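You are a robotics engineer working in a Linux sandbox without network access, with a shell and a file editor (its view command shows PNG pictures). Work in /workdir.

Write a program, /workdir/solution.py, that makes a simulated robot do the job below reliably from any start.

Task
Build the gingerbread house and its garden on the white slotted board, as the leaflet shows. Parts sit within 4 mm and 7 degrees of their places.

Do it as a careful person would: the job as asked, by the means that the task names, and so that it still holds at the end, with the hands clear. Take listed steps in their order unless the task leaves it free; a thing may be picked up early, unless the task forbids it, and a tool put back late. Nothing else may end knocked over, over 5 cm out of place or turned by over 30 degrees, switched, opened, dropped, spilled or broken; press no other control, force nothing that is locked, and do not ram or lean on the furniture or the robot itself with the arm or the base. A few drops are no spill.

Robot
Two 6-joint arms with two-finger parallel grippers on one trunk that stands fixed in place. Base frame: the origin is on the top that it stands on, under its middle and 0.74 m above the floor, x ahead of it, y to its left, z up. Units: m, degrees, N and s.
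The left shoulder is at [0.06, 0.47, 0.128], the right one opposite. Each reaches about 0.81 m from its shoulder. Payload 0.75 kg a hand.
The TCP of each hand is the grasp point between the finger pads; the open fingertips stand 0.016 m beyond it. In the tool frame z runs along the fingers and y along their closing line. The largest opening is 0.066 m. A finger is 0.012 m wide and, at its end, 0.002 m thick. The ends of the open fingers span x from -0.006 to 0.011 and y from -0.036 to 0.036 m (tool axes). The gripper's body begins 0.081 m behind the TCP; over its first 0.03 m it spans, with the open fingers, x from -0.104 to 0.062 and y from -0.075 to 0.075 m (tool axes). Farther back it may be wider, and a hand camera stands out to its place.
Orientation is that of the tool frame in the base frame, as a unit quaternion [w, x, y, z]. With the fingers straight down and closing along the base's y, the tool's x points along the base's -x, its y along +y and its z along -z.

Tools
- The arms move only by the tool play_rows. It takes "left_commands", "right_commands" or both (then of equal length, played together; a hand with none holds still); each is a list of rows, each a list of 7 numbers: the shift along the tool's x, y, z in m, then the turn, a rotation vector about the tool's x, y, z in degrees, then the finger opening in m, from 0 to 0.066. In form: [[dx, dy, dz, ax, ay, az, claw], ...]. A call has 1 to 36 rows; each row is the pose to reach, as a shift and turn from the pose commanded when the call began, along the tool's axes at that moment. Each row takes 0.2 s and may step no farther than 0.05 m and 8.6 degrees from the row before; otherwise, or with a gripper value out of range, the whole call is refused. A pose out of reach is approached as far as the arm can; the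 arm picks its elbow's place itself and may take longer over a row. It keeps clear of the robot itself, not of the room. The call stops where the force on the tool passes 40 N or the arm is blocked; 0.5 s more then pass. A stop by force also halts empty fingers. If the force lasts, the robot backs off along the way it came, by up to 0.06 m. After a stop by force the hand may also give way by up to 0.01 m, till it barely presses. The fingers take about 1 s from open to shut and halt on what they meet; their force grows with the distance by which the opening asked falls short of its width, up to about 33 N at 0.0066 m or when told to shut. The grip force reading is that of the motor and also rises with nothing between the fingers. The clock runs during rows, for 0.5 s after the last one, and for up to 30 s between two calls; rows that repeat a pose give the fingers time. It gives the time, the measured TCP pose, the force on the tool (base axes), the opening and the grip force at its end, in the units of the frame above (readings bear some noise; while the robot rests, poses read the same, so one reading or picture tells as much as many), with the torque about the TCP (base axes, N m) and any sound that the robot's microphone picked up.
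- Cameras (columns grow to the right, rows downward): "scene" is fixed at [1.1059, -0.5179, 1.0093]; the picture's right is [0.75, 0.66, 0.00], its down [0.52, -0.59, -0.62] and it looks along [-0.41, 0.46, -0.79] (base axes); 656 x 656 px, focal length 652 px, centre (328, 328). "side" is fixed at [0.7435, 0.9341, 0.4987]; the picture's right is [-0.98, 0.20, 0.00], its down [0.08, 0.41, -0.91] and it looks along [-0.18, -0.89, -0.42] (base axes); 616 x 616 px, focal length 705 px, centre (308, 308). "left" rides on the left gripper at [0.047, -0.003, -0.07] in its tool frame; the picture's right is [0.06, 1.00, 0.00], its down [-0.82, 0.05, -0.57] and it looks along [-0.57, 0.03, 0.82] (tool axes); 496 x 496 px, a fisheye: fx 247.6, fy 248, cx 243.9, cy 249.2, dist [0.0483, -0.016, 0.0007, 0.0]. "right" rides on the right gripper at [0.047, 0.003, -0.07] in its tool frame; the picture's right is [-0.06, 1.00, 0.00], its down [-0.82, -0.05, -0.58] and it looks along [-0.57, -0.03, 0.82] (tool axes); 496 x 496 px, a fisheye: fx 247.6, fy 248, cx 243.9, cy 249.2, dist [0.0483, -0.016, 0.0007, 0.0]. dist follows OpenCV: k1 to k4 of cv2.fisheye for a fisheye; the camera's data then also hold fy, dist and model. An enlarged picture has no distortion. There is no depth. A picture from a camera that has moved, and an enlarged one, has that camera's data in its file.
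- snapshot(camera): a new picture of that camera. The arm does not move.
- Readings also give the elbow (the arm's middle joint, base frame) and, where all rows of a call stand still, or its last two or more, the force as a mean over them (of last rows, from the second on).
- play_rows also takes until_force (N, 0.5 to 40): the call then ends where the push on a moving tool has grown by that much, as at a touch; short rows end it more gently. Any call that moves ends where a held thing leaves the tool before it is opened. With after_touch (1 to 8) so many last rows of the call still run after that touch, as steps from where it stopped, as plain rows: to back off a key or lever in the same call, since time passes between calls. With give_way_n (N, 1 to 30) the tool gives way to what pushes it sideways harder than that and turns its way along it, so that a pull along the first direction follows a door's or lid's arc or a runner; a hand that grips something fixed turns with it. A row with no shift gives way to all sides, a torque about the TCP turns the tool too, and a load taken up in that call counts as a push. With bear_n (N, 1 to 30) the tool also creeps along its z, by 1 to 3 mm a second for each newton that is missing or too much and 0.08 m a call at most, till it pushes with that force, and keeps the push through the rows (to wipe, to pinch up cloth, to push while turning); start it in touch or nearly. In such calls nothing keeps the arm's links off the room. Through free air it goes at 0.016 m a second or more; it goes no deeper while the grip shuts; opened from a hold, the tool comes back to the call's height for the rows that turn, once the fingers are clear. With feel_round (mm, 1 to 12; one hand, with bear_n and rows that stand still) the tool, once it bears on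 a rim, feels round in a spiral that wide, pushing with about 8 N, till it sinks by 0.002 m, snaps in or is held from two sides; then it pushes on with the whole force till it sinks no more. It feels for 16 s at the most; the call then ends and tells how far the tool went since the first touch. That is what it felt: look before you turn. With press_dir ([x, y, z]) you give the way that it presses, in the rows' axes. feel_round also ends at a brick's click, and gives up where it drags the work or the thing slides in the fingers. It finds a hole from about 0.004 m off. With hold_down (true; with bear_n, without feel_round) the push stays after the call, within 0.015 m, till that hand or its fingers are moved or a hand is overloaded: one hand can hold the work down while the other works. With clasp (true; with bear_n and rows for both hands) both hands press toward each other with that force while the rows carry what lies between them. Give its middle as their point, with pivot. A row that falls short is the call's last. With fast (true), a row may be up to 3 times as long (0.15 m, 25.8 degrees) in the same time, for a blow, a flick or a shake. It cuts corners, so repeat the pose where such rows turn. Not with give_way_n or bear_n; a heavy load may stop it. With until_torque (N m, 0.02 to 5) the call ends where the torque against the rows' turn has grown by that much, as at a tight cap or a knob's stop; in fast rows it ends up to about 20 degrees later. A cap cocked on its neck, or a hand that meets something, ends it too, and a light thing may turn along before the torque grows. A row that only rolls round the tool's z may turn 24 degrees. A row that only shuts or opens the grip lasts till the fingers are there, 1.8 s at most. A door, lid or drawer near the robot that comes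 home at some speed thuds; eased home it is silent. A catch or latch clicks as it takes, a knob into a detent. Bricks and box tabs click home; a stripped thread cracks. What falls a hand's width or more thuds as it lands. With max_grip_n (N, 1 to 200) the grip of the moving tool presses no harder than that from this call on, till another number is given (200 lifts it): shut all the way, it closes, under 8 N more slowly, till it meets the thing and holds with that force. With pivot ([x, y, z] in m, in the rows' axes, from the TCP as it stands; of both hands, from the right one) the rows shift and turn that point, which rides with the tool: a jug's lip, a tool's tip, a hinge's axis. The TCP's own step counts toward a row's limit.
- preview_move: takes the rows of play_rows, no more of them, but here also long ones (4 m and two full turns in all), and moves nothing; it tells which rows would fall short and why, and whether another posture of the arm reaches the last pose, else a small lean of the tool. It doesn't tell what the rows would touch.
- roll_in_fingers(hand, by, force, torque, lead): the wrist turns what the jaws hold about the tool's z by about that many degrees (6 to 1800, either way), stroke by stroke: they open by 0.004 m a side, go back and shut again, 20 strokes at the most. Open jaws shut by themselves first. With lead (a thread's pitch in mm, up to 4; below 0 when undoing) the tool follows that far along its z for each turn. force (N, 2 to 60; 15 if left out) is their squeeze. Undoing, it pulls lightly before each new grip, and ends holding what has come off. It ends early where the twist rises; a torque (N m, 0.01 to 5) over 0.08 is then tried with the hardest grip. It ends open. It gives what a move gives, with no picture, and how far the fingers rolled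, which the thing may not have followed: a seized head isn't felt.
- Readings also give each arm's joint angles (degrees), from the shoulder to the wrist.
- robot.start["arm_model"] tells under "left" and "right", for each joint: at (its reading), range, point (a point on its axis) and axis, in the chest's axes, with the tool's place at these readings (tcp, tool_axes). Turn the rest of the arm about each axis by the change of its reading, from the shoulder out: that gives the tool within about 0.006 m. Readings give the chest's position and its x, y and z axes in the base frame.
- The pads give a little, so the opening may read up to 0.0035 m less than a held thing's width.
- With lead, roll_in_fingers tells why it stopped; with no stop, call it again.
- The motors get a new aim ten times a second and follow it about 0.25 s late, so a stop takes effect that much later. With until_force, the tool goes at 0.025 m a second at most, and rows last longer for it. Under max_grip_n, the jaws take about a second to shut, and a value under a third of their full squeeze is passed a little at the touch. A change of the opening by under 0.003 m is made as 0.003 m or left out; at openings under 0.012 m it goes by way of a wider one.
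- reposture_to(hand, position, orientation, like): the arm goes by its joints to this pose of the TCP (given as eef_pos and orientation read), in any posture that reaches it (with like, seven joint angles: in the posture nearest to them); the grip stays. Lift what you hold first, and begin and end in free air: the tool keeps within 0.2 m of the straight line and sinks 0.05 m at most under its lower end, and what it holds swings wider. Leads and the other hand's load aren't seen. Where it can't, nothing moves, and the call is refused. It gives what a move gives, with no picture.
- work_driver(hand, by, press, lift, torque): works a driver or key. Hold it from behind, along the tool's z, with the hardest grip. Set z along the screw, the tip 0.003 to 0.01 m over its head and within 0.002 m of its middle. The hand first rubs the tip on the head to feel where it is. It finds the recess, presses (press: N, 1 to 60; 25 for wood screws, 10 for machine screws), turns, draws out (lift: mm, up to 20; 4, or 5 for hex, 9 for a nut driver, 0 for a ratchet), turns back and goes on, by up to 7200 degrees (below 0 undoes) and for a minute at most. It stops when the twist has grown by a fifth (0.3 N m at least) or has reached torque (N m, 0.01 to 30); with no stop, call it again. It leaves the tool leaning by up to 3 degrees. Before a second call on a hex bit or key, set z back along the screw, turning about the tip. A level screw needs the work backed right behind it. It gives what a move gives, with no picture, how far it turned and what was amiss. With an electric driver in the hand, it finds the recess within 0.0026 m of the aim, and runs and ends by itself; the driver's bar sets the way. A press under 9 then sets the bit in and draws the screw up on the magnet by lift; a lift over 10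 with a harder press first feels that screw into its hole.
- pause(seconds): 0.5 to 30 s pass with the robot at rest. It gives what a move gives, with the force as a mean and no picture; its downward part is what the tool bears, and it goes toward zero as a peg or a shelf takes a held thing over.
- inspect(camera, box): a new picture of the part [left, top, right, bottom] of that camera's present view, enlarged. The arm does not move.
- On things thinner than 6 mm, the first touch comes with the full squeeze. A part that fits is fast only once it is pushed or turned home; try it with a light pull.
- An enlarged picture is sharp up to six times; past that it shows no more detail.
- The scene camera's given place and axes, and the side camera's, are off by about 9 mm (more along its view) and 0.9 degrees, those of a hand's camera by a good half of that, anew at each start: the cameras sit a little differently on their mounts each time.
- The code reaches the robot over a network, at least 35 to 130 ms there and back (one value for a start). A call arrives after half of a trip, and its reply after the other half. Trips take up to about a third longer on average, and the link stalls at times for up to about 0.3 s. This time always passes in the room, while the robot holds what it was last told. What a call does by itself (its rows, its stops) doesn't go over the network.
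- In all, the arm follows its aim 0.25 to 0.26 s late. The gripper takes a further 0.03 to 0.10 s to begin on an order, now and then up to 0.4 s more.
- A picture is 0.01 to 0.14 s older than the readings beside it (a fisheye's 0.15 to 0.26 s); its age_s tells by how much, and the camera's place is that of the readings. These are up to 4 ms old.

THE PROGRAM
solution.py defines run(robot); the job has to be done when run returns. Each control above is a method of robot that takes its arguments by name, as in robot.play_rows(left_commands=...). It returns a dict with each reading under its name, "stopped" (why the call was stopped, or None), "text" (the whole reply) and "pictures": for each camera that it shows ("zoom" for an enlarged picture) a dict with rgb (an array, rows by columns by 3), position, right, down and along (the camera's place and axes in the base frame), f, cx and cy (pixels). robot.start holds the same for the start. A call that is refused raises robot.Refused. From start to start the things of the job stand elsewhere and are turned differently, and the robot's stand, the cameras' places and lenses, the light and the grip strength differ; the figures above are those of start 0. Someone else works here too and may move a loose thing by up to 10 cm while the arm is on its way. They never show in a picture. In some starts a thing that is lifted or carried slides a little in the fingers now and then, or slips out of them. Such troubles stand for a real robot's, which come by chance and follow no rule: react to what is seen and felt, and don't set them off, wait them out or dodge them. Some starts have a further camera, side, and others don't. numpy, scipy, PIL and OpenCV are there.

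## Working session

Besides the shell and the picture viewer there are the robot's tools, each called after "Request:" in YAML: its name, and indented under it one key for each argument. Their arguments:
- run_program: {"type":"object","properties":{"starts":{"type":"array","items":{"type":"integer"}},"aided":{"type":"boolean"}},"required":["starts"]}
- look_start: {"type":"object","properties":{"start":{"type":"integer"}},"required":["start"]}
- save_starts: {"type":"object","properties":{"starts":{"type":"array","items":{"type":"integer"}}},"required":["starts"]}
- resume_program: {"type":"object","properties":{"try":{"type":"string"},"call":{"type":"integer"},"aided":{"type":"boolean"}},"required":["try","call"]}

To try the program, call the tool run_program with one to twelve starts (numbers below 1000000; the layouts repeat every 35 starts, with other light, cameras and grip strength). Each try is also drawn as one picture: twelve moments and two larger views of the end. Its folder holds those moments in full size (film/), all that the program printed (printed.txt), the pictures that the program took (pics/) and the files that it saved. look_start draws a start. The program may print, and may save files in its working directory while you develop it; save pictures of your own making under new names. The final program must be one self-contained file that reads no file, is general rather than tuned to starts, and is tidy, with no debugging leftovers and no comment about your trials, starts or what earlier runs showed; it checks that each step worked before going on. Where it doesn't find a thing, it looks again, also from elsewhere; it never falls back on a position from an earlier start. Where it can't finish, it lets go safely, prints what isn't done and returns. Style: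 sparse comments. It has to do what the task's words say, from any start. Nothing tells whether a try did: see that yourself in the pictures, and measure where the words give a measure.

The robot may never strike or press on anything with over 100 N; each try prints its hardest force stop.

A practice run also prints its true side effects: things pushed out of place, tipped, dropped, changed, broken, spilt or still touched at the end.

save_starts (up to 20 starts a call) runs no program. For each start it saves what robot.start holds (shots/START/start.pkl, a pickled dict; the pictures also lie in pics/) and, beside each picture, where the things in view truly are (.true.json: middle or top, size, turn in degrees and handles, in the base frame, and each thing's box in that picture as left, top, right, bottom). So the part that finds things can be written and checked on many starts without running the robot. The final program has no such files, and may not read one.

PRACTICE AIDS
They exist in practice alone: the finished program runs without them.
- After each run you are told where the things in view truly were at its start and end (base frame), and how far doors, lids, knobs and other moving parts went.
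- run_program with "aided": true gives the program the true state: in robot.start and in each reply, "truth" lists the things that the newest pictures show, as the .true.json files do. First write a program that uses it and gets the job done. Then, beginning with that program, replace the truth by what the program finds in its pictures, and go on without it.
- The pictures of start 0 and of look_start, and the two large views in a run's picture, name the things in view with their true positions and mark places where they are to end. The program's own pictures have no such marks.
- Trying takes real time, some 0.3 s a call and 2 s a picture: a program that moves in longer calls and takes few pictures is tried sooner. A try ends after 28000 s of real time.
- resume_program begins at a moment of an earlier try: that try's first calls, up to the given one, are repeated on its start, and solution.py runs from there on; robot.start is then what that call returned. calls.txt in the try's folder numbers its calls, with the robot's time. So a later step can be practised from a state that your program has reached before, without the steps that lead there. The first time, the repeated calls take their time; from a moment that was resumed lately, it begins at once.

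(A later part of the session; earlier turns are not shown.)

```bash
cd /workdir && sed -n 1,70p src/b_vision.py; cat src/c_find.py
```

```text
# ---------------------------------------------------------------- vision

# Colour clusters: class, then mean and spread of log(R/G), log(B/G) and log brightness.
CLUSTERS = [
    (TEAL, -.26, -.24, 4.8, .06, .06, .4), (TEAL, -.25, -.3, 3.8, .09, .1, .45),
    (WHITE, .02, -.19, 5.35, .04, .08, .17), (WHITE, .07, -.31, 4.8, .045, .09, .4),
    (GINGER, .6, -1.17, 3.35, .09, .22, .3), (GINGER, .53, -.97, 4.4, .09, .19, .33), (GINGER, .44, -.75, 4.1, .08, .13, .55),
    (GREEN, -.38, -1.13, 3.5, .17, .24, .45), (GREEN, -.58, -1.0, 4.3, .14, .2, .4), (GREEN, -.18, -.75, 4.0, .11, .17, .55),
    (RED, .9, -.72, 3.4, .11, .14, .5), (RED, 1.22, -.62, 4.15, .17, .18, .5),
    (PINK, .5, -.15, 5.15, .13, .06, .17), (PINK, .75, -.35, 4.5, .1, .14, .33), (BLUE, -.45, .17, 4.4, .18, .12, .5),
    (DARK, .4, -.55, 2.65, .18, .2, .3), (DARK, .1, -.28, 3.1, .12, .15, .5),
    (WOOD, .23, -.45, 4.75, .05, .07, .3), (WOOD, .21, -.52, 4.0, .07, .11, .4), (CREAM, .13, -.41, 4.85, .055, .05, .35)]


def lookup(image, u):
    flat = u.reshape(-1, 2).astype(np.float32)
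    rows = -(-len(flat) // 1024)
    grid = np.resize(flat, (rows, 1024, 2))
    values = cv2.remap(image, grid, None, cv2.INTER_LINEAR, borderMode=cv2.BORDER_REPLICATE)
    return values.reshape(rows * 1024, -1)[:len(flat)].reshape(u.shape[:-1] + image.shape[2:])


def camera_pose(picture):
    T = shift(*np.array(picture['position']) * 1000)
    T[:3, :3] = Rotation.from_matrix(np.c_[picture['right'], picture['down'], picture['along']]).as_matrix()
    return T


class View:
    """A picture with its lens, the body that stands for its camera, and the parts of the robot that block it."""

    def __init__(self, picture, camera, shade=()):
        self.camera, self.shade = camera, list(shade)
        self.rgb = np.asarray(picture['rgb'], np.float32)
        self.size = np.array(self.rgb.shape[1::-1])
        self.f = np.array([picture['f'], picture.get('fy', picture['f'])])
        self.c = np.array([picture['cx'], picture['cy']]) - .5
        self.dist = picture['dist'] if picture.get('model') == 'fisheye' else None
        self.tone = np.sqrt(cv2.GaussianBlur(self.rgb, (0, 0), .5) + 4) * 16
        self.maps = {}

    def project(self, points):
        p = apply(inv(self.camera.T), points)
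        if self.dist is None:
            return p[..., :2] / np.maximum(p[..., 2:], 1e-3) * self.f + self.c
        r = norm(p[..., :2], axis=-1, keepdims=True) + 1e-9
        a = np.arctan2(r, p[..., 2:])
        a = np.minimum(a, 1.6)
        return p[..., :2] / r * a * np.polyval([*self.dist[::-1], 1], a * a) * self.f + self.c

    def rays(self, u):
        m = (np.asarray(u, float) - self.c) / self.f
        if self.dist is not None:
            a = r = norm(m, axis=-1, keepdims=True) + 1e-9
            for _ in range(5):
                a = r / np.polyval([*self.dist[::-1], 1], a * a)
            m = m / r * np.tan(np.minimum(a, 1.5))
        return unit(np.concatenate([m, np.ones_like(m[..., :1])], -1)) @ self.camera.T[:3, :3].T

    def on_plane(self, u, z):
        eye, d = self.camera.T[:3, 3], self.rays(u)
        return eye + d * (z - eye[2]) / np.minimum(d[..., 2:], -1e-3)

    def inside(self, u, border=4):
        ok = np.all((u > border) & (u < self.size - 1 - border), -1)
        return ok if self.dist is None else ok & (norm((u - self.c) / self.f, axis=-1) < 1.07)

    def colour(self, colour, blur=0):


# ---------------------------------------------------------------- finding things anywhere

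BASES = ('board', 'house rack', 'garden rack')
REGION = np.array([(130, -700), (790, 720)])


def rests(kind):
    """The attitudes in which a thing may be found."""
    if kind in TAB:
        return [np.eye(4), turn(0, rad(90))]
    if kind in LOLLIPOPS:
        return [turn(1, rad(a)) for a in (0, 25, 45, 60, 72, 81, 90, 100, 115, 135)]
    if kind == 'chimney':
        return [np.eye(4), turn(0, rad(90)), turn(1, rad(90)), turn(0, np.pi)]
    return [np.eye(4), turn(0, rad(140)), turn(1, rad(160))] if kind == 'roof' else [np.eye(4)]


def gaps(shape, poses, others):
    """Clearance between a shape at each of these poses and the other bodies or the table."""
    p = apply(poses, shape.cloud[::1 + len(shape.cloud) // 60])
    least = apply(poses, shape.corners)[..., 2].min(1)
    centres = apply(poses, shape.centre[None])[:, 0]
    for other in others:
        near = other.distance(centres) < shape.radius + 5
        if near.any():
            least[near] = np.minimum(least[near], other.distance(p[near]).min(1))
    return least


class Evidence:
    """For each colour, where a picture shows it although no known thing accounts for it."""

    def __init__(self, view, known):
        self.view, self.maps = view, {}
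        size = tuple(view.size[::-1])
        self.taken, self.covered = np.zeros((len(COLOURS),) + size, np.uint8), view.shaded.copy()
        for body in known:
            for points, colour in body.shape.pieces:
                flat = body.kind in BASES + ('leaflet',)
                u = view.project(apply(body.T, body.shape.cloud if flat and len(body.shape.pieces) == 1 else points))
                hull = cv2.convexHull(np.clip(u, -9000, 9000).round().astype(np.int32))
                for image in [self.taken[colour]] + [self.covered] * (not flat):
                    cv2.fillConvexPoly(image, hull, 1)
                    cv2.polylines(image, [hull], True, 1, 3)

    def map(self, colour):
        if colour not in self.maps:
            like = self.view.colour(colour)
            self.maps[colour] = like * (1 - self.taken[colour]) - .6 * (1 - like) * (1 - self.covered)
        return self.maps[colour]

    def peaks(self, colour, radius, count):
        """Pixels at the middle of the strongest blobs of about this size (mm) over the table."""
        view = self.view
        u = np.stack(np.meshgrid(*[np.arange(0, n, 2.) for n in view.size]), -1)
        p = view.on_plane(u, 20)
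        size = radius * view.f[0] / 2 / norm(p - view.camera.T[:3, 3], axis=-1)
        valid = view.inside(u, 1) & np.all((p[..., :2] > REGION[0]) & (p[..., :2] < REGION[1]), -1)
        level = np.clip(np.round(np.log2(size * .6) * 2), 0, 9)
        small, value = np.maximum(self.map(colour), 0)[::2, ::2] * valid, np.zeros(valid.shape)
        for k in np.unique(level[valid]):
            value[valid & (level == k)] = cv2.GaussianBlur(small, (0, 0), 2 ** (k / 2))[valid & (level == k)]
        found = []
        while len(found) < count and value.max() > .1:
            i = np.unravel_index(value.argmax(), value.shape)
            found.append(u[i])
            value[norm(u - u[i], axis=-1) < 2.4 * size[i]] = 0
        return found

    def score(self, poses, skin):
        """The area of the right colour, less that of a wrong one, and the area in view."""
        p = apply(poses, skin[:, :3])
        normal = skin[:, 3:6] @ np.swapaxes(poses[:, :3, :3], 1, 2)
        u = self.view.project(p)
        area = np.maximum(np.sum(normal * unit(self.view.camera.T[:3, 3] - p), -1), 0) * skin[:, 7] * self.view.inside(u, 1)
        total = 0
        for colour in np.unique(skin[:, 6]).astype(int):
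            i = skin[:, 6] == colour
            total = total + np.sum(area[:, i] * lookup(self.map(colour), u[:, i]), 1)
        return np.array([total, area.sum(1)])


def colour_match(body, views, known):
    score, area = sum(Evidence(view, known).score(body.T[None], body.shape.skin(700)) for view in views)
    return score[0] / (area[0] + 1)


def propose(kind, views, known, count=3):
    """Poses in which a thing of this kind would explain the pictures, best first, each with its quality."""
    shape, rng = SHAPES[kind], np.random.default_rng(0)
    large = kind in BASES + ('leaflet',)
    evidence = [Evidence(view, known) for view in views]
    middle = shape.ball[0] if shape.ball else shape.centre
    key, radius = shape.ball[:0:-1] if shape.ball else (shape.pieces[0][1], shape.radius * .5)
    skins = [shape.skin(n) for n in (120, 700)]
    for k, T in RACK_SEATS.get(kind, ()):
        if k in TAB:
            skins = [np.vstack([s, np.c_[apply(T, t[:, :3]), t[:, 3:6] @ T[:3, :3].T, t[:, 6:]]])
                     for s, t in zip(skins, (SHAPES[k].skin(14), SHAPES[k].skin(50)))]
    solid = [b for b in known if b.kind in SHAPES]

    def merit(poses, skin, lawful=True):
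        score, area = sum(e.score(poses, skin) for e in evidence)
        if lawful and not large:
            score = score - area * np.minimum(.04 * np.maximum(np.abs(gaps(shape, poses, solid)) - 1.5, 0), .6)
        return score, score / (area + 1)

    attitudes = np.array([turn(2, a) @ R for R in rests(kind) for a in rad(np.arange(0, 360, 12))])
    offsets = apply(attitudes, middle[None])[:, 0]
    heights = offsets[:, 2] - apply(attitudes, shape.corners)[..., 2].min(1)
    levels, stray = ([0, 5, 14, 20, 28], 0) if shape.ball else ([0] * 60, .45) if large else ([0, 14, 20] * 5, .4)
    seeds, spots = [], []
    for e in evidence:
        for u in e.peaks(key, radius, 3):
            spot = e.view.on_plane(u, 20)
            if any(norm(spot - s) < .6 * radius for s in spots):
                continue
            spots.append(spot)
            poses = np.tile(attitudes, (len(levels), 1, 1))
            z = np.add.outer(levels, heights).reshape(-1, 1)
            poses[:, :3, 3] = e.view.on_plane(u[None], z) - np.tile(offsets, (len(levels), 1))
            poses[:, :2, 3] += rng.standard_normal((len(poses), 2)) * radius * stray
            poses = poses[np.argsort(-merit(poses, skins[0], False)[0])[:120]]
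            score = merit(poses, skins[1])[0]
            for _ in range(4 if large else 2):
                seeds.append((score.max(), poses[score.argmax()]))
                score[np.sum(poses[:, :3, :3] * seeds[-1][1][:3, :3], (1, 2)) > 2.6] = -np.inf
    found = []
    for _, T in sorted(seeds, key=lambda s: -s[0])[:2 * count + 2]:
        width = np.array([radius * .2, radius * .2, 3 * (not large), .1 * (not large), .1 * (not large), .15])
        for k in range(7):
            v = rng.standard_normal((50, 6)) * width * .68 ** k
            v[0] = 0
            c = apply(T, middle)
            moves = np.tile(np.eye(4), (len(v), 1, 1))
            moves[:, :3, :3] = Rotation.from_rotvec(v[:, 3:]).as_matrix()
            moves[:, :3, 3] = c + v[:, :3] - moves[:, :3, :3] @ c
            score, quality = merit(moves @ T, skins[1])
            T = moves[score.argmax()] @ T
        found.append((score.max(), quality[score.argmax()], T))
    return [(T, quality) for _, quality, T in sorted(found, key=lambda f: -f[0])[:count]]
```

```bash
cd /workdir && cat src/d_arm.py src/e_plan.py
```

```text
# ---------------------------------------------------------------- arms

UPPER, FORE, HAND, CRANK = 305.85, 300.06, 199.72, rad(11.22)
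LOWEST, HIGHEST = rad([-100, -80, 31, -150, 14, -170]), rad([100, 66, 150, 150, 120, 170])
STIFFNESS = np.array([183, 304, 416, 70, 94, 30])
DOWN = np.diag([-1., 1, -1, 1])


class Interrupted(Exception):
    """Something went otherwise than planned; the step has to be looked at and planned again."""


class Missing(Interrupted):
    """A part is not where it was thought to be."""


class Failed(Exception):
    """The job cannot be finished."""


def chain(q, upper=UPPER, fore=FORE):
    """The upper arm, forearm, wrist and tool as seen from the shoulder."""
    q = np.moveaxis(q, -1, 0)
    shoulder = turn(2, q[0]) @ turn(1, q[1] + CRANK)
    elbow = shoulder @ shift(z=upper) @ turn(1, q[2] - CRANK)
    wrist = elbow @ shift(z=fore) @ turn(2, q[3]) @ turn(1, q[4])
    return shoulder, elbow, wrist, wrist @ turn(2, q[5]) @ shift(z=HAND)


def solve(T, upper=UPPER, fore=FORE):
    x, y, z = np.moveaxis(T[..., :3, 3] - HAND * T[..., :3, 2], -1, 0)
    waist = np.arctan2(y, x)
    bend = np.arccos(np.clip((x * x + y * y + z * z - upper ** 2 - fore ** 2) / (2 * upper * fore), -1, 1))
    pitch = np.arctan2(np.hypot(x, y), z) - np.arctan2(fore * np.sin(bend), upper + fore * np.cos(bend))
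    M = inv(turn(2, waist) @ turn(1, pitch + bend)) @ T
    return np.stack([waist, pitch - CRANK, bend + CRANK, np.arctan2(M[..., 1, 2], M[..., 0, 2]),
                     np.arccos(np.clip(M[..., 2, 2], -1, 1)), np.arctan2(M[..., 2, 1], -M[..., 2, 0])], -1)


def strain(q):
    """The cost of a posture: it grows near the joints' limits and is infinite beyond them."""
    room = np.minimum(q - LOWEST, HIGHEST - q)
    cost = np.sum(np.clip(1 - room / rad([20, 20, 30, 70, 25, 15]), 0, 1) ** 2, -1) * 3
    return np.where(room.min(-1) < 0, np.inf, cost)


def torques(q, force=np.zeros(3)):
    """What the arm's weight asks of each joint (kg m), and what a force at the pads does (N m)."""
    shoulder, elbow, wrist, tool = chain(q)
    axes = np.array([UP, shoulder[:3, 1], elbow[:3, 1], elbow[:3, 2], wrist[:3, 1], wrist[:3, 2]])
    points = np.array([T[:3, 3] for T in (shoulder, shoulder, elbow, wrist, wrist, wrist)])
    levers = [np.cross(axes, p - points) / 1000 for p in (elbow[:3, 3], wrist[:3, 3], *apply(tool, [(-10, 0, -110), PAD]))]
    weight = sum(-m * lever[:, 2] * (np.arange(6) < n) for m, lever, n in zip((.6, .4, .7), levers, (2, 3, 6)))
    return weight, levers[3] @ force


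class Arm:
    """One arm. It learns where its tool truly is, and how far its soft joints trail their commands."""

    def __init__(self, robot, name):
        self.robot, self.name, self.side = robot, name, 1 if name == 'left' else -1
        self.base = shift(60, 470 * self.side, 128)
        # Errors of the joints' zeros, the base's place and tilt, the two long links and the tool's pose.
        self.error = np.zeros(19)
        self.error_cov = np.diag(np.r_[rad([1.5, 1.2, 1.2, 3, 3, 3]), 16, 16, 5, rad([.2, .2]), 2.5, 2.5,
                                       5, 5, 5, rad([.3, .3, .3])] ** 2)
        # For each joint: sag per torque, friction, friction per torque, and what these leave unexplained here.
        self.lag = rad([[0, 1.85, 1.6, 8, 6, 0], [.3, .22, .33, .13, .08, .3], [0, .8, .6, 0, 0, 0], [0] * 6]).T
        self.lag_cov = np.array([np.diag(s ** 2) for s in rad(
            [[0, .2, .3, 2, 2, 0], [.06, .12, .1, .04, .04, .06], [0, .25, .2, 0, 0, 0], [.05] * 6]).T])
        self.way, self.held, self.q = np.zeros(6), None, None
        self.tool = Body('tool', np.eye(4))
        self.fingers = [Body('finger', np.eye(4), self.tool, shape) for shape in FINGERS]
        self.palm = [Body('palm', np.eye(4), self.tool, shape) for shape in PALM]
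        self.links = [Body('link', np.eye(4), None, shape) for shape in LINKS]
        for body in self.palm + self.links + self.fingers:
            body.margin = 1.5 if body in self.fingers else 6.
        self.read(robot.start)
        self.opening = min(self.width, 66.)
        self.camera = Body('camera', camera_pose(robot.start['pictures'][name]), self.tool)
        self.camera.doubt(2.7, 2.7, 2.7, .3, .3, .3)
        self.resume(sagging=True)

    def poses(self, q, e=None):
        e = self.error if e is None else e
        base = self.base @ from_twist(np.r_[e[6:11], 0])
        upper, fore, _, tool = chain(q + e[:6], UPPER + e[11], FORE + e[12])
        return base @ upper, base @ fore, base @ tool @ from_twist(e[13:])

    def joints(self, T):
        """The joint readings at which the tool truly is at T."""
        e = self.error
        base = self.base @ from_twist(np.r_[e[6:11], 0])
        return solve(inv(base) @ T @ inv(from_twist(e[13:])), UPPER + e[11], FORE + e[12]) - e[:6]

    def locate(self, q):
        if self.q is not None:
            moved = min(norm((q - self.q) * [500, 500, 400, 200, 200, 100]) / 200, 1)
            self.error_cov[13:, 13:] += moved * spread(.4, .4, .4, .1, .1, .1)
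        self.q = q
        self.links[0].T, self.links[1].T, self.tool.T = self.poses(q)

    def read(self, reply):
        self.reply = reply
        w, *xyz = reply[self.name + '_orientation']
        T = shift(*np.array(reply[self.name + '_eef_pos']) * 1000)
        T[:3, :3] = Rotation.from_quat([*xyz, w]).as_matrix()
        self.locate(solve(inv(self.base) @ T))
        self.width = reply[self.name + '_grip_width'] * 1000
        for finger, side in zip(self.fingers, (1, -1)):
            finger.rel = shift(y=side * self.width / 2)

    def jacobian(self):
        steps = np.sqrt(np.diag(self.error_cov)) * .1
        I = inv(self.poses(self.q)[2])
        return np.array([to_twist(I @ self.poses(self.q, self.error + d)[2]) for d in np.diag(steps)]).T / steps

    def uncertainty(self):
        J = self.jacobian()
        return J @ self.error_cov @ J.T + spread(.2, .2, .2, .06, .06, .06)

    def learn(self, cov):
        """Takes in the tool's pose as a fit has left it."""
        prior = self.uncertainty()
        gain = self.error_cov @ self.jacobian().T @ np.linalg.inv(prior)
        seen = self.tool.T
        for _ in range(2):
            self.error += gain @ to_twist(inv(self.poses(self.q)[2]) @ seen)
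        self.error_cov -= gain @ (prior - cov) @ gain.T
        self.locate(self.q)

    @staticmethod
    def terms(q, way):
        weight = torques(q)[0]
        return np.c_[weight, -way, -way * np.abs(weight), np.ones(6)]

    def resume(self, sagging=False):
        """Guesses the commanded pose from the readings."""
        self.command = self.base @ chain(self.q - sagging * np.sum(self.lag * self.terms(self.q, 0 * self.way), 1))[3]
        self.aim, self.in_step = self.q, False

    def resync(self):
        x, y, z, w = Rotation.from_matrix(self.command[:3, :3]).as_quat()
        try:
            self.read(self.robot.reposture_to(hand=self.name, position=(self.command[:3, 3] / 1000).tolist(),
                                              orientation=[float(v) for v in (w, x, y, z)],
                                              like=list(self.reply[self.name + '_joint angles'])))
            self.in_step = True
        except self.robot.Refused as refusal:
            log('resync refused', refusal)  #D
            pass

    def send(self, commands, openings, **options):
        rows, last = [], self.command
        for T, opening in zip(commands, openings):
            far, turned = apart(last, T)
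            n = int(max(far / 48, turned / rad(8.4))) + 1
            rows += [(blend(last, T, (i + 1) / n), opening) for i in range(n)]
            last = T
        for first in range(0, len(rows), 36):
            part, I = rows[first:first + 36], inv(self.command)
            numbers = [np.r_[to_twist(I @ T) / [1000, 1000, 1000, DEG, DEG, DEG], np.clip(opening / 1000, 0, .066)].tolist()
                       for T, opening in part]
            self.read(self.robot.play_rows(**{self.name + '_commands': numbers}, **options))
            self.command, self.opening = part[-1]
            if self.reply['stopped']:
                log('STOPPED', self.reply['text'])  #D
                self.resume()
                raise Interrupted(self.reply['stopped'])

    def follow(self, path, opening=None, touching=False, force=np.zeros(3)):
        """Plays postures, one a row, leading each joint by its sag, its friction and the force it is to exert."""
        last, slid, commands = self.aim if touching else self.q, np.zeros(6), []
        for q in path:
            moving = np.abs(q - last) > rad(.04)
            way = np.where(moving, np.sign(q - last), self.way)
            slid = slid * (way == self.way) + moving * np.abs(q - last)
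            last, self.way = np.where(moving, q, last), way
            terms = self.terms(q, way)
            commands.append(q - np.sum(self.lag * terms, 1) + torques(q, force)[1] / STIFFNESS)
        self.aim, start = path[-1], self.q
        openings = np.broadcast_to(self.opening if opening is None else opening, len(path))
        self.send(self.base @ chain(np.array(commands))[3], openings)
        if not touching and self.in_step:
            log('LAG', self.name, *np.degrees(np.r_[start, path[-1], commands[-1], self.q, slid]).round(3).astype(str), *self.way, self.held is not None, level=3)  #D
            self.lag_cov[:, 3, 3] += rad(.015) ** 2 + rad(.05) ** 2 * np.minimum(np.abs(self.q - start) / rad(10), 1)
            lever = np.einsum('jab,jb->ja', self.lag_cov, terms)
            noise = rad([.1, .15, .3, .15, .25, .2]) * np.where(slid > rad(.4), 1, 4)
            gain = lever / (np.sum(lever * terms, 1) + noise ** 2)[:, None]
            self.lag += gain * np.clip(self.q - path[-1], -rad(.8), rad(.8))[:, None]
            self.lag_cov -= gain[:, :, None] * lever[:, None]
        log('  follow', len(path), 'dq', np.degrees(self.q - path[-1]), 'way', self.way.astype(int), 'dp', self.tool.T[:3, 3] - self.poses(path[-1])[2][:3, 3], 'F', self.reply[self.name + '_wrist_force'], level=2)  #D

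    def timed(self, postures, pace):
        """Rows along these postures, easing in and out; pace is the longest step in mm."""
        postures = np.array(postures)
        fine = np.vstack([np.linspace(a, b, 12, endpoint=False) for a, b in zip(postures, postures[1:])] + [postures[-1:]])
        T = self.poses(fine)[2]
        steps = inv(T[:-1]) @ T[1:]
        turned = np.arccos(np.clip((np.trace(steps, axis1=1, axis2=2) - 2) / 2, -1, 1))
        along = np.r_[0, np.cumsum(np.maximum(norm(steps[:, :3, 3], axis=1), turned * 270))] / pace
        n = int(along[-1] + 2)
        speed = np.minimum(np.minimum(np.arange(1, n + 1), np.arange(n, 0, -1) - .4) / 2, 1)
        marks = np.r_[np.cumsum(speed) / speed.sum(), 1] * along[-1]
        return np.array([np.interp(marks, along, joint) for joint in fine.T]).T

    def straight(self, start, poses):
        """Postures along straight lines from a posture through these poses."""
        path = [self.poses(start)[2]]
        for T in poses:
            last, n = path[-1], int(apart(path[-1], T)[0] / 12) + 1
            path += [blend(last, T, (i + 1) / n) for i in range(n)]
        q = self.joints(np.array(path))
        q[:, 5] = np.unwrap(np.r_[self.q[5], q[:, 5]])[1:]
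        if np.any((q < LOWEST - rad(5)) | (q > HIGHEST + rad(4.5))):
            raise Interrupted('out of reach')
        return q

    def move(self, *poses, pace=10., touching=False, **options):
        self.follow(self.timed(self.straight(self.aim if touching else self.q, poses), pace), touching=touching, **options)

    def carry(self, *poses, **options):
        """Moves the held thing through these poses."""
        self.move(*[T @ inv(self.held.rel) for T in poses], **options)

    def relax(self):
        """Takes the strain out of the joints where they stand."""
        self.way = np.zeros(6)
        self.aim = self.q
        self.follow([self.q], touching=True)

    def grip(self, opening, **options):
        self.send([self.command], [opening], **options)

    def view(self, shade=()):
        return View(self.robot.snapshot(camera=self.name)['pictures'][self.name], self.camera, shade)

    def calibrate(self):
        """Finds the camera's true place on the hand from the fingertips in its pictures."""
        for opening in (66, 14):
            self.grip(opening)
            free = {self.camera: self.camera.cov, **{f: spread(0, .5, 0, 0, 0, 0) for f in self.fingers}}
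            fit = Fit([self.view()], self.fingers, free, self.fingers).search().refine()
            log('calibrate', self.name, fit.share(*self.fingers), self.camera.rel[:3, 3], [f.rel[1, 3] for f in self.fingers])  #D
            if fit.share(*self.fingers) > .3:
                self.camera.cov = fit.covariance(self.camera) + spread(.5, .5, .5, .05, .05, .05)
            else:
                fit.undo()


# ---------------------------------------------------------------- keeping clear

def clearance(shape, poses, others, cap, table=True):
    """The least distance, up to cap, between a shape at each of these poses and the others or the table."""
    least = np.minimum(apply(poses, shape.corners)[..., 2].min(1), cap) if table else np.full(len(poses), float(cap))
    for other in others:
        rel = inv(other.T) @ poses
        near = np.flatnonzero(other.shape.distance(apply(rel, shape.centre[None])[:, 0]) < shape.radius + cap)
        if len(near):
            reach = shape.distance(apply(inv(rel[near]), other.shape.centre[None])[:, 0])
            near = near[reach < other.shape.radius + cap]
        if len(near):
            least[near] = np.min([least[near], other.shape.distance(apply(rel[near], shape.cloud)).min(1),
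                                  shape.distance(apply(inv(rel[near]), other.shape.cloud)).min(1)], 0)
    return least


def room(arm, q, others, opening, cap, load=None, table=True):
    """The clearance of the arm and its load at each posture, beyond what its coarser parts need anyway."""
    upper, fore, tool = arm.poses(q)
    items = [(f, tool @ shift(y=s * opening / 2), 0) for f, s in zip(FINGERS, (1, -1))]
    items += [(shape, tool, 3) for shape in PALM] + [(LINKS[0], upper, 10), (LINKS[1], fore, 10)]
    items += [(load.shape, tool @ load.rel, 0)] if load else []
    return np.min([clearance(shape, poses, others, cap + need, table) - need for shape, poses, need in items], 0)


def raised(arm, q, height):
    """The posture with the tool that much higher, drawn towards the shoulder as far as need be."""
    T = arm.poses(q)[2]
    inward = unit((arm.base[:3, 3] - T[:3, 3]) * [1, 1, 0])
    options = arm.joints(np.array([shift(*(inward * d + UP * height)) @ T for d in (0, 25, 50, 80, 120)]))
    options[:, 5] = np.clip(q[5] + wrap(options[:, 5] - q[5]), LOWEST[5] + .01, HIGHEST[5] - .01)
    cost = np.minimum(strain(options), 99) + np.arange(5) * .7
    return options[cost.argmin()] if cost.min() < 99 else q - [0, height / 500, 0, 0, 0, 0]


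def route(arm, goal, others, opening):
    """Postures that lead to the goal well clear of everything."""
    best = (-np.inf, None)
    ways = [[arm.q, goal]]
    for top in (0, 35, 70, 110, 160, 220):
        heights = [arm.poses(q)[2][2, 3] for q in (arm.q, goal)]
        a, b = (raised(arm, q, max(heights) + top - z) for q, z in zip((arm.q, goal), heights))
        ways.append([arm.q, a, b, goal])
    ways.append([arm.q, a, np.r_[a[0], b[1:]], b, goal])
    ways.append([arm.q, a, np.r_[b[0], a[1:]], b, goal])
    for way in ways:
        q = np.vstack([arm.q, arm.timed(way, 14.)])
        free = room(arm, q, others, opening, 22, arm.held)
        gone = np.r_[0, np.cumsum(norm(np.diff(arm.poses(q)[2][:, :3, 3], axis=0), axis=1))]
        need = np.minimum(20, np.minimum(free[0] - 2 + .2 * gone, free[-1] - 2 + .2 * (gone[-1] - gone)))
        best = max(best, ((free - need).min(), way), key=lambda b: b[0])
        if best[0] >= 0:
            break
    log('  route', [i for i, w in enumerate(ways) if w is best[1]], best[0], level=2)  #D
    if best[0] < -12:
        raise Interrupted('no free way')
    return best[1]


# ---------------------------------------------------------------- grasps

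def pinch(point, frame, tilt):
    """The tool with its pads at a point: it closes along the frame's y and leans about that axis."""
    return shift(*point) @ frame @ turn(1, rad(tilt)) @ DOWN @ shift(*-PAD)


def symmetries(kind):
    return turn(2, rad(np.arange(0, 360, 15 if kind in LOLLIPOPS else 180)))


@functools.lru_cache(None)
def grasps(kind):
    """The ways to hold a thing: the tool's poses in its frame, the widths gripped and the costs."""
    shape, rows, one, across = SHAPES[kind], [], np.eye(4), turn(2, rad(90))
    if kind in LOLLIPOPS:
        rows = [(pinch((0, 0, STICK), one, t) @ about(PAD, turn(2, rad(a + b))), 2 * BALL, (t / 60) ** 2 + (a / 30) ** 2)
                for t in range(0, 111, 10) for a in (0, -22, 22, -42, 42)[:5 if t else 1] for b in (0, 180)]
    elif kind == 'roof':
        rows = [(pinch((0, 0, 15), turn(2, rad(a)), t), 22, (t / 35) ** 2)
                for a in range(0, 180, 15) for t in range(-50, 51, 10)]
    elif kind == 'chimney':
        rows = [(pinch((0, 0, z), F, t), 23, (t / 60) ** 2 + abs(z - 21) / 6)
                for F in (one, across) for z in (18, 21, 24) for t in range(-100, 101, 10)]
    elif kind == 'door':
        rows = [(pinch((0, y, z), across, t), 28, (t / 45) ** 2 + abs(y) / 3 + abs(z - 38) / 12)
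                for y in (-1.5, 0, 1.5) for z in (32, 38, 42) for t in range(-60, 61, 6)]
    else:
        ring = np.array([(x, 0, z) for x, z in arc(1, 0, 0, 345)])
        liked = min(shape.high[2] - 14, 50)
        for x, z in itertools.product(range(-42, 43, 6), np.arange(shape.high[2] - 6, 22, -5)):
            cover = np.mean(shape.distance(np.vstack([ring * r + (x, 0, z) for r in (2, 4, 6)])) < 0)
            rows += [(pinch((x, 0, z), one, t), 8, (t / 35) ** 2 + (x / 16) ** 2 + ((z - liked) / 20) ** 2 + 8 * (1 - cover))
                     for t in range(-50, 51, 10) if cover > .7]
    return [np.array(column) for column in zip(*rows)]


def gape(width):
    return np.minimum(np.maximum(width + 15, 26), 66)


EXTREMES = np.array(box(5, 14, (15,)) + box((-14, 26), 75, (-73,)) + box((-104, 66), 10, (-90,)) + box(30, 30, (-215,)))


class Stance:
    """The cost of having the hand on a thing at each of some poses with each grasp; clearance is checked on demand."""

    def __init__(self, arm, poses, tools, widths, others, lift):
        self.arm, self.widths, self.others = arm, widths, others
        T = poses[None] @ tools[:, None]
        self.q = arm.joints(np.stack([T, T @ shift(z=-18), T @ shift(z=-45), shift(z=lift) @ T], 2))
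        self.cost = strain(self.q).max(2) + 20 * (np.ptp(self.q[..., 5], axis=2) > 3)
        self.cost[apply(T, EXTREMES)[..., 2].min(-1) < 2] = np.inf
        self.checked = ~np.isfinite(self.cost)

    def check(self, rows):
        columns = self.cost[rows].argmin(1)
        fresh = ~self.checked[rows, columns]
        for width in np.unique(self.widths[rows[fresh]]):
            i = fresh & (self.widths[rows] == width)
            q = self.q[rows[i], columns[i], :3]
            free = room(self.arm, q.reshape(-1, 6), self.others, gape(width), 9).reshape(-1, 3).min(1)
            self.cost[rows[i], columns[i]] += np.where(free < 1, np.inf, ((9 - free) / 3.5) ** 2)
        self.checked[rows, columns] = True
        return not fresh[0]


def choose(costs, *stances):
    """The grasp that suits all these stances best: its cost, its index, and the pose chosen in each."""
    for _ in range(60):
        total = costs + sum(s.cost.min(1) for s in stances)
        rows = np.argsort(total)[:min(16, np.isfinite(total).sum())]
        if not len(rows):
            break
        if all([s.check(rows) for s in stances]):
            return (total[rows[0]], rows[0], *[s.cost[rows[0]].argmin() for s in stances])
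    return (np.inf,) + (0,) * (1 + len(stances))
```

```bash
cd /workdir && cat src/f_world.py
```

```text
# ---------------------------------------------------------------- the table and what is on it

class World:
    """Keeps track of all things, and moves the arms among them."""

    def __init__(self, robot):
        self.robot, self.things, self.lost = robot, [], []
        self.arms = {name: Arm(robot, name) for name in ('right', 'left')}
        self.scene = Body('camera', camera_pose(robot.start['pictures']['scene']))
        self.scene.doubt(6, 6, 9, .7, .7, .7)
        self.whole = View(robot.start['pictures']['scene'], self.scene)

    def named(self, *kinds):
        return [b for b in self.things if b.kind in kinds]

    def others(self, *bodies):
        return [b for b in self.things if b not in bodies]

    def shade(self):
        return [b for arm in self.arms.values() for b in arm.fingers + arm.palm[1:] + arm.links]

    def overview(self):
        picture = self.robot.snapshot(camera='scene')['pictures']['scene']
        return View(picture, self.scene, [body.frozen() for body in self.shade()])

    def glance(self, arm):
        return arm.view(self.shade())

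    def zoom(self, point, size):
        side = self.whole.size.min()
        half = np.clip(size * self.whole.f[0] / norm(point - self.scene.T[:3, 3]), side / 6, side - 2) / 2
        u = np.clip(self.whole.project(point), half + 1, self.whole.size - half - 1)
        corners = [int(v) for v in (*(u - int(half)), *(u + int(half)))]
        picture = self.robot.inspect(camera='scene', box=corners)['pictures']['zoom']
        return View(picture, self.scene, [body.frozen() for body in self.shade()])

    def riders(self, body):
        return [b for b in self.things if body in b.line()]

    def observe(self, views, *subjects):
        """Fits the arms, the bases and the subjects to these pictures, searching more widely if they fit badly."""
        arms = [a for a in self.arms.values() if any(v.camera is a.camera for v in views) or a.held in subjects]
        wide = {a.tool: a.uncertainty() for a in arms}
        wide.update({body: body.cov + spread(.2, .2, .2, .2, .2, .2) for body in subjects if body.kind not in BASES})
        narrow = {body: body.cov + spread(.3, .3, 0, 0, 0, .06) for body in self.named(*BASES)}
        wide.update({body: narrow[body] for body in subjects if body in narrow})
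        if any(v.camera is self.scene for v in views):
            narrow[self.scene] = self.scene.cov + spread(.2, .2, .2, .005, .005, .005)
        shown = [b for b in self.things if b.kind in SHAPES and b.kind != 'leaflet' and (b in subjects or b.parent not in wide or b.parent in self.things)]
        fixed = [b for b in shown if not set(b.line()) & set(subjects)]
        tried = []
        for wider in (1, 5, 20):
            fit = Fit(views, shown, {**narrow, **{b: cov * wider for b, cov in wide.items()}}, self.things)
            fit.search([b for b in fit.free if b not in subjects], fixed)
            for body in subjects:
                fit.search([body], self.riders(body))
                if body.shape.ball:
                    fit.aim(body, .25 * wider ** .3)
            fit.refine()
            shares = [fit.share(*shown)] + [fit.share(*self.riders(b)) for b in subjects]
            tried.append((np.mean(shares) - .06 * len(tried), wider, fit))
            fit.undo()
            if min(shares) > .55:
                break
        _, wider, fit = max(tried, key=lambda t: t[0])
        fit.set(fit.x)
        fit.sound = fit.share(*shown) > .42
        log('  observe', ''.join('h' if v.camera is not self.scene else 's' for v in views), 'share %.2f' % fit.share(*fit.shown), sum(fit.seen.values()), *['wider', wider, len(tried)] * (len(tried) > 1),  #D
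            *['| %s %.2f/%d %s' % (b.kind, fit.share(b), fit.seen.get(b, 0), tw(inv(r) @ b.rel)) for b, r in zip(fit.free, fit.start) if b in subjects or apart(r, b.rel)[0] > 2],  #D
            'rec', record(self, views, fit))  #D
        if not fit.sound:
            fit.undo()
            return fit
        for body, rel in zip(fit.free, fit.start):
            if body in subjects and fit.share(*self.riders(body)) < .3:
                body.rel = rel
            else:
                body.cov = fit.covariance(body)
        for arm in arms:
            arm.error_cov *= wider
            arm.learn(arm.tool.cov)
        return fit

    def travel(self, arm, goal, opening=None):
        """Brings the arm to a posture by a free way."""
        opening = arm.opening if opening is None else opening
        way = route(arm, goal, self.others(arm.held), arm.width if arm.held else max(opening, arm.width))
        arm.follow(arm.timed(way, 26. if arm.held else 34.), opening)
        if not arm.in_step and room(arm, arm.q[None], self.others(arm.held), arm.width, 20, arm.held)[0] > 12:
            arm.resync()

    def withdraw(self, arm):
        rest = rad([35 * arm.side, -12, 100, 0, 85, 0])
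        if np.abs(arm.q - rest).max() > rad(5):
            self.travel(arm, rest)

    def peer(self, arm, point, earlier=(), distance=300):
        """A picture of this point from the hand, from another side than the earlier pictures."""
        tool = np.array([turn(2, a) @ turn(1, t) @ DOWN for a in rad(np.arange(0, 360, 20)) for t in rad([-35, -20, -5, 10, 25])] * 2)
        camera = tool @ arm.camera.rel
        sight = camera[:, :3, :3] @ [0, -.4, .917]
        eye = point - sight * np.repeat([distance, 1.25 * distance], len(tool) // 2)[:, None]
        tool[:, :3, 3] = eye - camera[:, :3, 3]
        q = arm.joints(tool)
        cost = strain(q) + .3 * norm(q - arm.q, axis=1) + 3 * (1 + sight[:, 2])
        for view in earlier:
            cost += 8 * np.maximum(unit(eye - point) @ unit(view.camera.T[:3, 3] - point) - .7, 0)
        for i in np.argsort(cost)[:np.isfinite(cost).sum()]:
            if room(arm, q[i:i + 1], self.others(arm.held), 66, 40, arm.held)[0] > 35:
                self.travel(arm, q[i], None if arm.held else 66)
                view = self.glance(arm)
                return [view.freeze()] if self.observe([view]).sound else []
        return []

    def nearest(self, point):
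        return min(self.arms.values(), key=lambda arm: norm(arm.base[:2, 3] - point[:2]))

    def find_base(self, kind, views):
        best = (0, [])
        for T, _ in propose(kind, views, self.things, 3):
            for a in (0, np.pi)[:1 + (kind == 'board')]:
                base = Body(kind, T @ turn(2, a))
                group = [base] + [Body(k, base.T @ S, base) for k, S in RACK_SEATS.get(kind, ()) if k in TAB]
                fit = Fit(views, group, {base: spread(6, 6, 8, 1, 1, 2)}, self.things + group).search().refine()
                base.T = shift(*base.T[:2, 3]) @ turn(2, yaw_of(base.T))
                best = max(best, (fit.share(*group), group), key=lambda b: b[0])
        log('base', kind, best[0], best[1] and tw(best[1][0].T))  #D
        if best[0] > .45:
            best[1][0].doubt(8, 8, 0, 0, 0, 2)
            self.things += best[1]
        return best[0] > .45

    def seats(self, base, kind):
        """The free slots or sockets of a rack that take this kind."""
        return [S for k, S in RACK_SEATS[base.kind] if (k == kind or k in LOLLIPOPS and kind in LOLLIPOPS)
                and all(apart(base.T @ S, b.T)[0] > 9 for b in self.things if b.parent is base)]

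    def lodge(self, part):
        """Lets the part ride on a base if that alone bears it."""
        part.attach(None)
        for base in self.named(*BASES):
            over = np.abs(apply(inv(base.T), part.centre)[:2]) < base.shape.high[:2] - 5
            if over.all() and apply(part.T, part.shape.corners)[:, 2].min() > 2.8:
                part.attach(base)

    def find(self, kind, views):
        def judged(T):
            part = Body(kind, T)
            for _ in range(2):
                fit = Fit(views, [part], {part: spread(2, 2, 2, 4, 4, 4)}, self.things + [part]).refine()
            part.cov = fit.covariance(part)
            quality = colour_match(part, views, self.things)
            log('   ', kind, fit.share(part), quality, fit.seen.get(part, 0), part.centre, np.degrees(np.arccos(part.T[2, 2])), level=2)  #D
            return fit.share(part) + min(quality, .5), part

        homes = [base.T @ S for base in self.named(*RACK_SEATS) for S in self.seats(base, kind)]
        merit, part = max([(0, None)] + [judged(T) for T in homes + [b.T for b in self.lost if b.kind == kind]], key=lambda m: m[0])
        if merit < 1.1:
            merit, part = max([(merit, part)] + [judged(T) for T, _ in propose(kind, views, self.things)], key=lambda m: m[0])
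        log('find', kind, merit, part and tw(part.T))  #D
        if merit > .75:
            self.things.append(part)
            self.lodge(part)
            self.lost.remove(min([b for b in self.lost if b.kind == kind], key=lambda b: norm(b.centre - part.centre)))
        return merit > .75

    def seek(self, point, tries=4):
        """Looks for the lost parts that were last near a point, from more and more sides."""
        arm, views = self.nearest(point), []
        for k in range(tries):
            kinds = [b.kind for b in self.lost if norm(b.centre - point) < 250 or tries == 2]
            if not kinds:
                break
            aside = 110 * (k > 1) * np.array([np.cos(2.4 * k), np.sin(2.4 * k), 0])
            views += self.peer(arm, point * [1, 1, 0] + aside, views)
            if k:
                near = views + [self.zoom(point, 430)]
                for kind in kinds:
                    self.find(kind, near)
                log('  seek', [b.kind for b in self.lost], 'rec', record(self, near))  #D
        if views:
            self.withdraw(arm)

    def hunt(self):
        """Seeks the lost parts where they were last, then round each base."""
        for part in list(self.lost):
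            if part in self.lost:
                self.seek(part.centre)
        for base in self.named(*BASES):
            self.seek(base.centre, 2)

    def lose(self, part):
        part.attach(None)
        self.things.remove(part)
        self.lost.append(part)

    def audit(self):
        """Looks the table over, and takes what is not in its place as lost."""
        views = [self.overview()]
        fit = self.observe(views)
        for base in self.named(*BASES):
            if fit.share(*self.riders(base)) < .55:
                base.doubt(20, 20, 0, 0, 0, 4)
                self.observe(views, base)
        views += [self.zoom(b.centre + 15 * UP, 2.7 * b.shape.radius) for b in self.named(*BASES)]
        fit = self.observe(views)
        for part in fit.shown:
            if part.kind not in BASES and fit.seen.get(part, 0) > 15 and fit.share(part) < .35:
                log('  audit', part.kind, fit.share(part), fit.seen[part])  #D
                self.lose(part)

    def survey(self):
        """Clears the view, and finds the board, the racks, the leaflet and the loose parts."""
        for arm in self.arms.values():
            arm.resync()
            arm.follow(arm.timed([arm.q, np.r_[rad(35 * arm.side), arm.q[1:]]], 34.))
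            self.withdraw(arm)
            arm.calibrate()
        views, given = [self.overview()], self.scene.T
        for kind in ('garden rack', 'house rack', 'board'):
            if not self.find_base(kind, views):
                raise Interrupted('the %s is not to be seen' % kind)
        self.observe(views)
        views += [self.zoom(b.centre + 15 * UP, 2.5 * b.shape.radius) for b in self.named(*BASES)]
        self.scene.doubt(2, 2, 2, .1, .1, .1)
        for body in self.named(*BASES):
            body.doubt(2, 2, 0, 0, 0, .5)
        self.observe(views)
        # The pictures leave a shift and turn of everything over the table open; the camera's given pose settles it.
        weights = 1 / np.r_[5, 5, 8, rad([.5, .5, .5])]
        x, y, yaw = -np.linalg.lstsq(adjoint(inv(given))[:, [0, 1, 5]] * weights[:, None], to_twist(inv(given) @ self.scene.T) * weights, rcond=None)[0]
        for body in self.named(*BASES) + [self.scene]:
            body.T = shift(x, y) @ turn(2, yaw) @ body.T
        self.find_base('leaflet', views[:1])
        self.lost = [Body(kind, self.named('garden rack')[0].T) for kind in LOLLIPOPS]
        self.lost += [Body(kind, self.named('house rack')[0].T @ shift(30)) for kind in ('roof', 'roof', 'chimney')]
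        self.hunt()
```

```bash
cd /workdir && cat src/g_hands.py
```

```text
# ---------------------------------------------------------------- picking and placing

# How far a part sinks into its place from the first touch.
SUNK = {'roof': 6, 'ridge': 24, 'chimney': 13, 'pointed tree': 70}


class Hands(World):
    """Picks things up and fits them."""

    def plan(self, arm, part, goals, extra=0.):
        """The best way to one of these goals: its cost, the tool's pose on the part, the width gripped, and the goal."""
        tools, widths, costs = grasps(part.kind)
        turns = symmetries(part.kind)
        there = Stance(arm, (goals[:, None] @ turns).reshape(-1, 4, 4), tools, widths, self.others(part), SUNK.get(part.kind, 14) + 25)
        there.cost += np.repeat(np.broadcast_to(extra, len(goals)), len(turns))
        cost, g, i, j = choose(costs, Stance(arm, part.T @ turns, tools, widths, self.things, 40), there)
        return cost, turns[i] @ tools[g], widths[g], goals[j // len(turns)] @ turns[j % len(turns)] @ inv(turns[i])

    def resting_places(self, arm, part):
        """Poses on free spots of the table in which the part would lie still."""
        grid = np.array([(x, y * arm.side, 10) for x in range(260, 621, 20) for y in range(0, 521, 20)], float)
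        free = np.min([b.distance(grid) for b in self.others(part)], 0)
        merit = np.minimum(free, 90) - .1 * np.abs(norm(grid - arm.base[:3, 3], axis=1) - 440)
        if part.kind in LOLLIPOPS:
            attitudes = [turn(1, rad(81))]
        else:
            attitudes = rests(part.kind)[:3 if part.kind == 'chimney' else 1]
        poses = []
        for _ in range(3):
            spot = grid[merit.argmax()]
            merit[norm(grid - spot, axis=1) < 90] = -np.inf
            for R, yaw in itertools.product(attitudes, range(0, 360, 30)):
                T = at(*spot[:2], 0, yaw) @ R @ shift(*-part.shape.centre)
                poses.append(shift(z=-apply(T, part.shape.corners)[:, 2].min()) @ T)
        poses = np.array(poses)
        return poses[clearance(part.shape, poses, self.others(part), 20, table=False) > 12]

    def detour(self, arm, part, goals):
        """Plans to set the part down where it can be taken better, and adds the cost of going on from there."""
        tools, widths, costs = grasps(part.kind)
        turns, places = symmetries(part.kind), self.resting_places(arm, part)
        if not len(places) or part.kind in TAB:
            return np.inf,
        there = Stance(arm, (goals[:, None] @ turns).reshape(-1, 4, 4), tools, widths, self.others(part), 40)
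        for _ in range(12):
            there.check(np.flatnonzero(np.isfinite(there.cost.min(1))))
        again = Stance(arm, (places[:, None] @ turns).reshape(-1, 4, 4), tools, widths, [], 40)
        again.cost[(places[:, None] @ turns @ tools[:, None, None]).reshape(len(tools), -1, 4, 4)[..., 2, 2] > -.62] = np.inf
        onward = (again.cost + (costs + there.cost.min(1))[:, None]).min(0).reshape(len(places), -1).min(1)
        return self.plan(arm, part, places, onward)

    def fetch(self, arm, part, base, seats):
        """Takes the part so that it can go to one of these seats on the base, and returns that seat."""
        if arm.held is not part:
            cost, tool, width, _ = self.plan(arm, part, base.T @ seats)
            if cost > 9:
                detour = self.detour(arm, part, base.T @ seats)
                log('  detour', cost, detour[0])  #D
                if detour[0] + 2 < cost:
                    self.pick(arm, part, *detour[1:3])
                    self.lay(arm, None, detour[3])
                    cost, tool, width, _ = self.plan(arm, part, base.T @ seats)
            log('FETCH', part.kind, cost, apply(tool, PAD), 'tilt', np.degrees(np.arccos(-tool[2, 2])))  #D
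            if cost == np.inf:
                raise Interrupted('the %s cannot be brought to its place' % part.kind)
            self.pick(arm, part, tool, width)
            self.grasp = tool, width
        seats = (seats[:, None] @ symmetries(part.kind)).reshape(-1, 4, 4)
        tool, width = self.grasp
        there = Stance(arm, base.T @ seats, tool[None], np.array([width]), self.others(part), SUNK.get(part.kind, 14) + 25)
        cost, _, best = choose(np.zeros(1), there)
        if cost == np.inf:
            raise Interrupted('the %s is held wrongly for its place' % part.kind)
        return seats[best]

    def pick(self, arm, part, tool, width):
        back = max(0, tool[:3, 2] @ tool[:3, 3] - (part.shape.corners @ tool[:3, 2]).min()) + 30
        back = next(b for b in (back, .7 * back, 25) if b == 25 or np.isfinite(strain(arm.joints(part.T @ tool @ shift(z=-b - 20)))))
        self.travel(arm, arm.joints(part.T @ tool @ shift(z=-back - 20)), gape(width))
        arm.move(part.T @ tool @ shift(z=-back))
        part.doubt(*(1, 1, .3, 1.5, .5, .5) if part.kind in TAB else (2, 2, 2, 3, 3, 3))
        fit = self.observe([self.glance(arm)], part)
        if not fit.sound or fit.share(part) < .3:
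            raise Missing(part)
        arm.move(part.T @ tool @ shift(z=-14), part.T @ tool)
        arm.grip(0)
        log('  gripped', arm.width, arm.reply[arm.name + '_grasp_force'], tw(inv(part.T @ tool) @ arm.tool.T))  #D
        if not width - 4.5 < arm.width < width + 4:
            arm.grip(gape(width))
            arm.move(arm.tool.T @ shift(z=-back))
            raise Missing(part)
        error = to_twist(shift(*-PAD) @ inv(arm.tool.T) @ part.T @ tool @ shift(*PAD))
        part.parent, part.rel = arm.tool, about(PAD, from_twist(error * [1, 0, 1, 0, 1, 0])) @ inv(tool)
        arm.held, part.cov = part, np.zeros((6, 6))
        arm.carry(shift(z=36) @ part.T)

    def hover(self, arm, pose):
        """Brings the held part to a pose, and measures there how it sits in the hand."""
        part = arm.held
        above = arm.joints(shift(z=22) @ pose() @ inv(part.rel))
        if apart(part.T, pose())[0] > 45:
            self.travel(arm, above if np.isfinite(strain(above)) else raised(arm, arm.joints(pose() @ inv(part.rel)), 22))
        arm.carry(pose())
        part.doubt(2, .2, 2.5, .7, 3, .7, frame=arm.tool.T @ shift(*PAD))
        fit = self.observe([self.glance(arm), self.zoom(part.centre, 170)], part)
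        if not fit.sound or fit.share(part) < .3:
            raise Interrupted('the %s is not to be made out in the hand' % part.kind)

    def release(self, arm, parent):
        part = arm.held
        arm.relax()
        part.attach(parent)
        arm.held = None
        arm.grip(gape(arm.width))
        arm.move(arm.tool.T @ shift(z=-18), arm.tool.T @ shift(z=-45))
        part.doubt(2, 2, 2, 2, 2, 2)
        return self.observe([self.glance(arm)], part)

    def lay(self, arm, base, seat):
        """Sets the held part down on the table or on top of a base."""
        def pose(height):
            return shift(z=height) @ (seat if base is None else base.T @ seat)

        part = arm.held
        self.hover(arm, lambda: pose(14))
        arm.carry(pose(3), pace=5)
        arm.carry(pose(-2), pace=3, touching=True)
        self.release(arm, None)
        self.lodge(part)

    def slot_in(self, arm, base, seat, attempt):
        """Lowers one corner of the tab, slides it across until it drops into the slot, then brings the rest in."""
        part, half, depth = arm.held, TAB[arm.held.kind], base.shape.high[2] - seat[2, 3]
        lean, wide = min(rad(9), 3.5 / half), min(attempt, 2)

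        def pose(inset, aside, height, k=1.):
            corner = shift(end * (half - inset), side * aside, depth + height)
            return base.T @ seat @ corner @ turn(1, end * lean * k) @ shift(-end * half)

        def corner():
            return apply(inv(base.T @ seat) @ part.T, (end * half, 0, 0)) - (end * half, 0, depth)

        ways, outward = [], np.sign(((base.T @ seat)[:3, 3] - arm.base[:3, 3]) @ (base.T @ seat)[:3, :3])
        for end, side in itertools.product((1, -1), repeat=2):
            q = arm.joints(np.array([pose(3, 10, 14), pose(3, 5, -5), pose(3, -5, -5)]) @ inv(part.rel))
            free = room(arm, q[:1], self.others(part), arm.width, 8, part)[0]
            cost = strain(q).max() + ((8 - free) / 3) ** 2 - .2 * end * outward[0] + .1 * side * outward[1]
            ways.append((cost, end, side))
        ways = [way for way in sorted(ways) if way[0] <= min(ways)[0] + 4]
        _, end, side = ways[attempt % len(ways)]
        self.hover(arm, lambda: pose(3, 10, 14))
        arm.carry(pose(3 + wide, 2.5 + wide, 7), pose(3 + wide, 2.5 + wide, 2.5), pace=5)
        log('  above', corner(), end, side)  #D
        sweep = [pose(3 + wide, 2.5 + wide, -4), pose(3 + wide, -4 - wide, -5)] + [pose(3, 5 + wide, -7)] * (attempt > 0)
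        arm.carry(*sweep, pose(3, 0, -7.5), pose(-3, 0, -10), pace=1.6, touching=True)
        log('  swept', corner(), arm.reply[arm.name + '_wrist_force'])  #D
        if corner()[2] < -4.5:
            aside = corner()[1] * side
            arm.carry(pose(-2, aside, -depth, 0), pose(0, aside, -depth - 7, 0), pace=4, touching=True)
            log('  pressed', corner(), arm.reply[arm.name + '_wrist_force'])  #D
            if corner()[2] < 3.5 - depth:
                return True
        arm.relax()
        arm.carry(shift(z=12 - corner()[2]) @ part.T)
        return False

    def sink_in(self, arm, base, seat, attempt):
        """Lowers the part straight into a place whose chamfers guide it, circling a little if it catches."""
        part = arm.held
        sunk = SUNK.get(part.kind, BOARD_TOP - FLOOR if base.kind == 'board' else 17)

        def pose(height, x=0., y=0.):
            return base.T @ seat @ shift(x, y, height)

        def place():
            return (inv(base.T @ seat) @ part.T)[:3, 3]

        self.hover(arm, lambda: pose(sunk + 12))
        for _ in range(3):
            arm.carry(pose(sunk + 9), pose(sunk + 3), pace=4)
            log('  above', place(), tw(inv(base.T @ seat) @ part.T)[3:])  #D
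            if norm(place()[:2]) < 1.2:
                break
        arm.carry(pose(sunk - 6), pace=2.5, touching=True)
        log('  touched', place(), arm.reply[arm.name + '_wrist_force'])  #D
        if place()[2] > sunk - 4:
            spiral = [pose(sunk - 6, .35 * a * np.cos(a), .35 * a * np.sin(a)) for a in np.arange(2, 14, .7)]
            arm.carry(*spiral, pose(sunk - 8), pace=2, touching=True)
            log('  circled', place(), arm.reply[arm.name + '_wrist_force'])  #D
        if place()[2] < sunk - 4:
            x, y, _ = place()
            arm.carry(pose(-4, x / 2, y / 2), pace=5, touching=True)
            log('  pressed', place(), arm.reply[arm.name + '_wrist_force'])  #D
            if place()[2] > 2:
                arm.carry(*[pose(-7, 3 * np.cos(a), 3 * np.sin(a)) for a in np.arange(0, 9, .9)], pose(-7), pace=3, touching=True)
                log('  wiggled', place(), arm.reply[arm.name + '_wrist_force'])  #D
            if place()[2] < 3:
                return True
        arm.relax()
        arm.carry(shift(z=sunk + 10 - place()[2]) @ part.T)
        return False

    def roof_on(self, arm, base, seat, attempt):
        """Lays the roof on the gables a little too high, and slides it down to their lugs."""
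        part, S = arm.held, base.T @ seat
        uphill = np.sign(S[2, 1])

        def pose(up, height):
            return base.T @ seat @ shift(0, uphill * up, height)

        self.hover(arm, lambda: pose(5, 20))
        arm.carry(pose(3.5, 9), pose(3.5, 4), pace=5)
        log('  above', tw(inv(base.T @ seat) @ part.T), uphill)  #D
        arm.carry(pose(3.5, -1.5), pose(-1.5, -2), pace=2, touching=True)
        log('  laid', tw(inv(base.T @ seat) @ part.T), arm.reply[arm.name + '_wrist_force'])  #D
        if apart(base.T @ seat, part.T)[0] < 4.5:
            return True
        arm.carry(pose(5, 20))
        return False

    def fit_in(self, arm, base, seat):
        """Puts the held part into its seat and lets go."""
        part = arm.held
        way = self.roof_on if part.kind == 'roof' else self.slot_in if part.kind in TAB and part.kind not in SUNK else self.sink_in
        if not any(way(arm, base, seat, attempt) for attempt in range(5)):
            raise Interrupted('the %s does not go in' % part.kind)
        fit = self.release(arm, base)
        log('RESULT', part.kind, tw(inv(seat) @ part.rel), fit.share(part))  #D
        if fit.sound and fit.seen.get(part, 0) > 20 and fit.share(part) < .2:
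            raise Missing(part)
```

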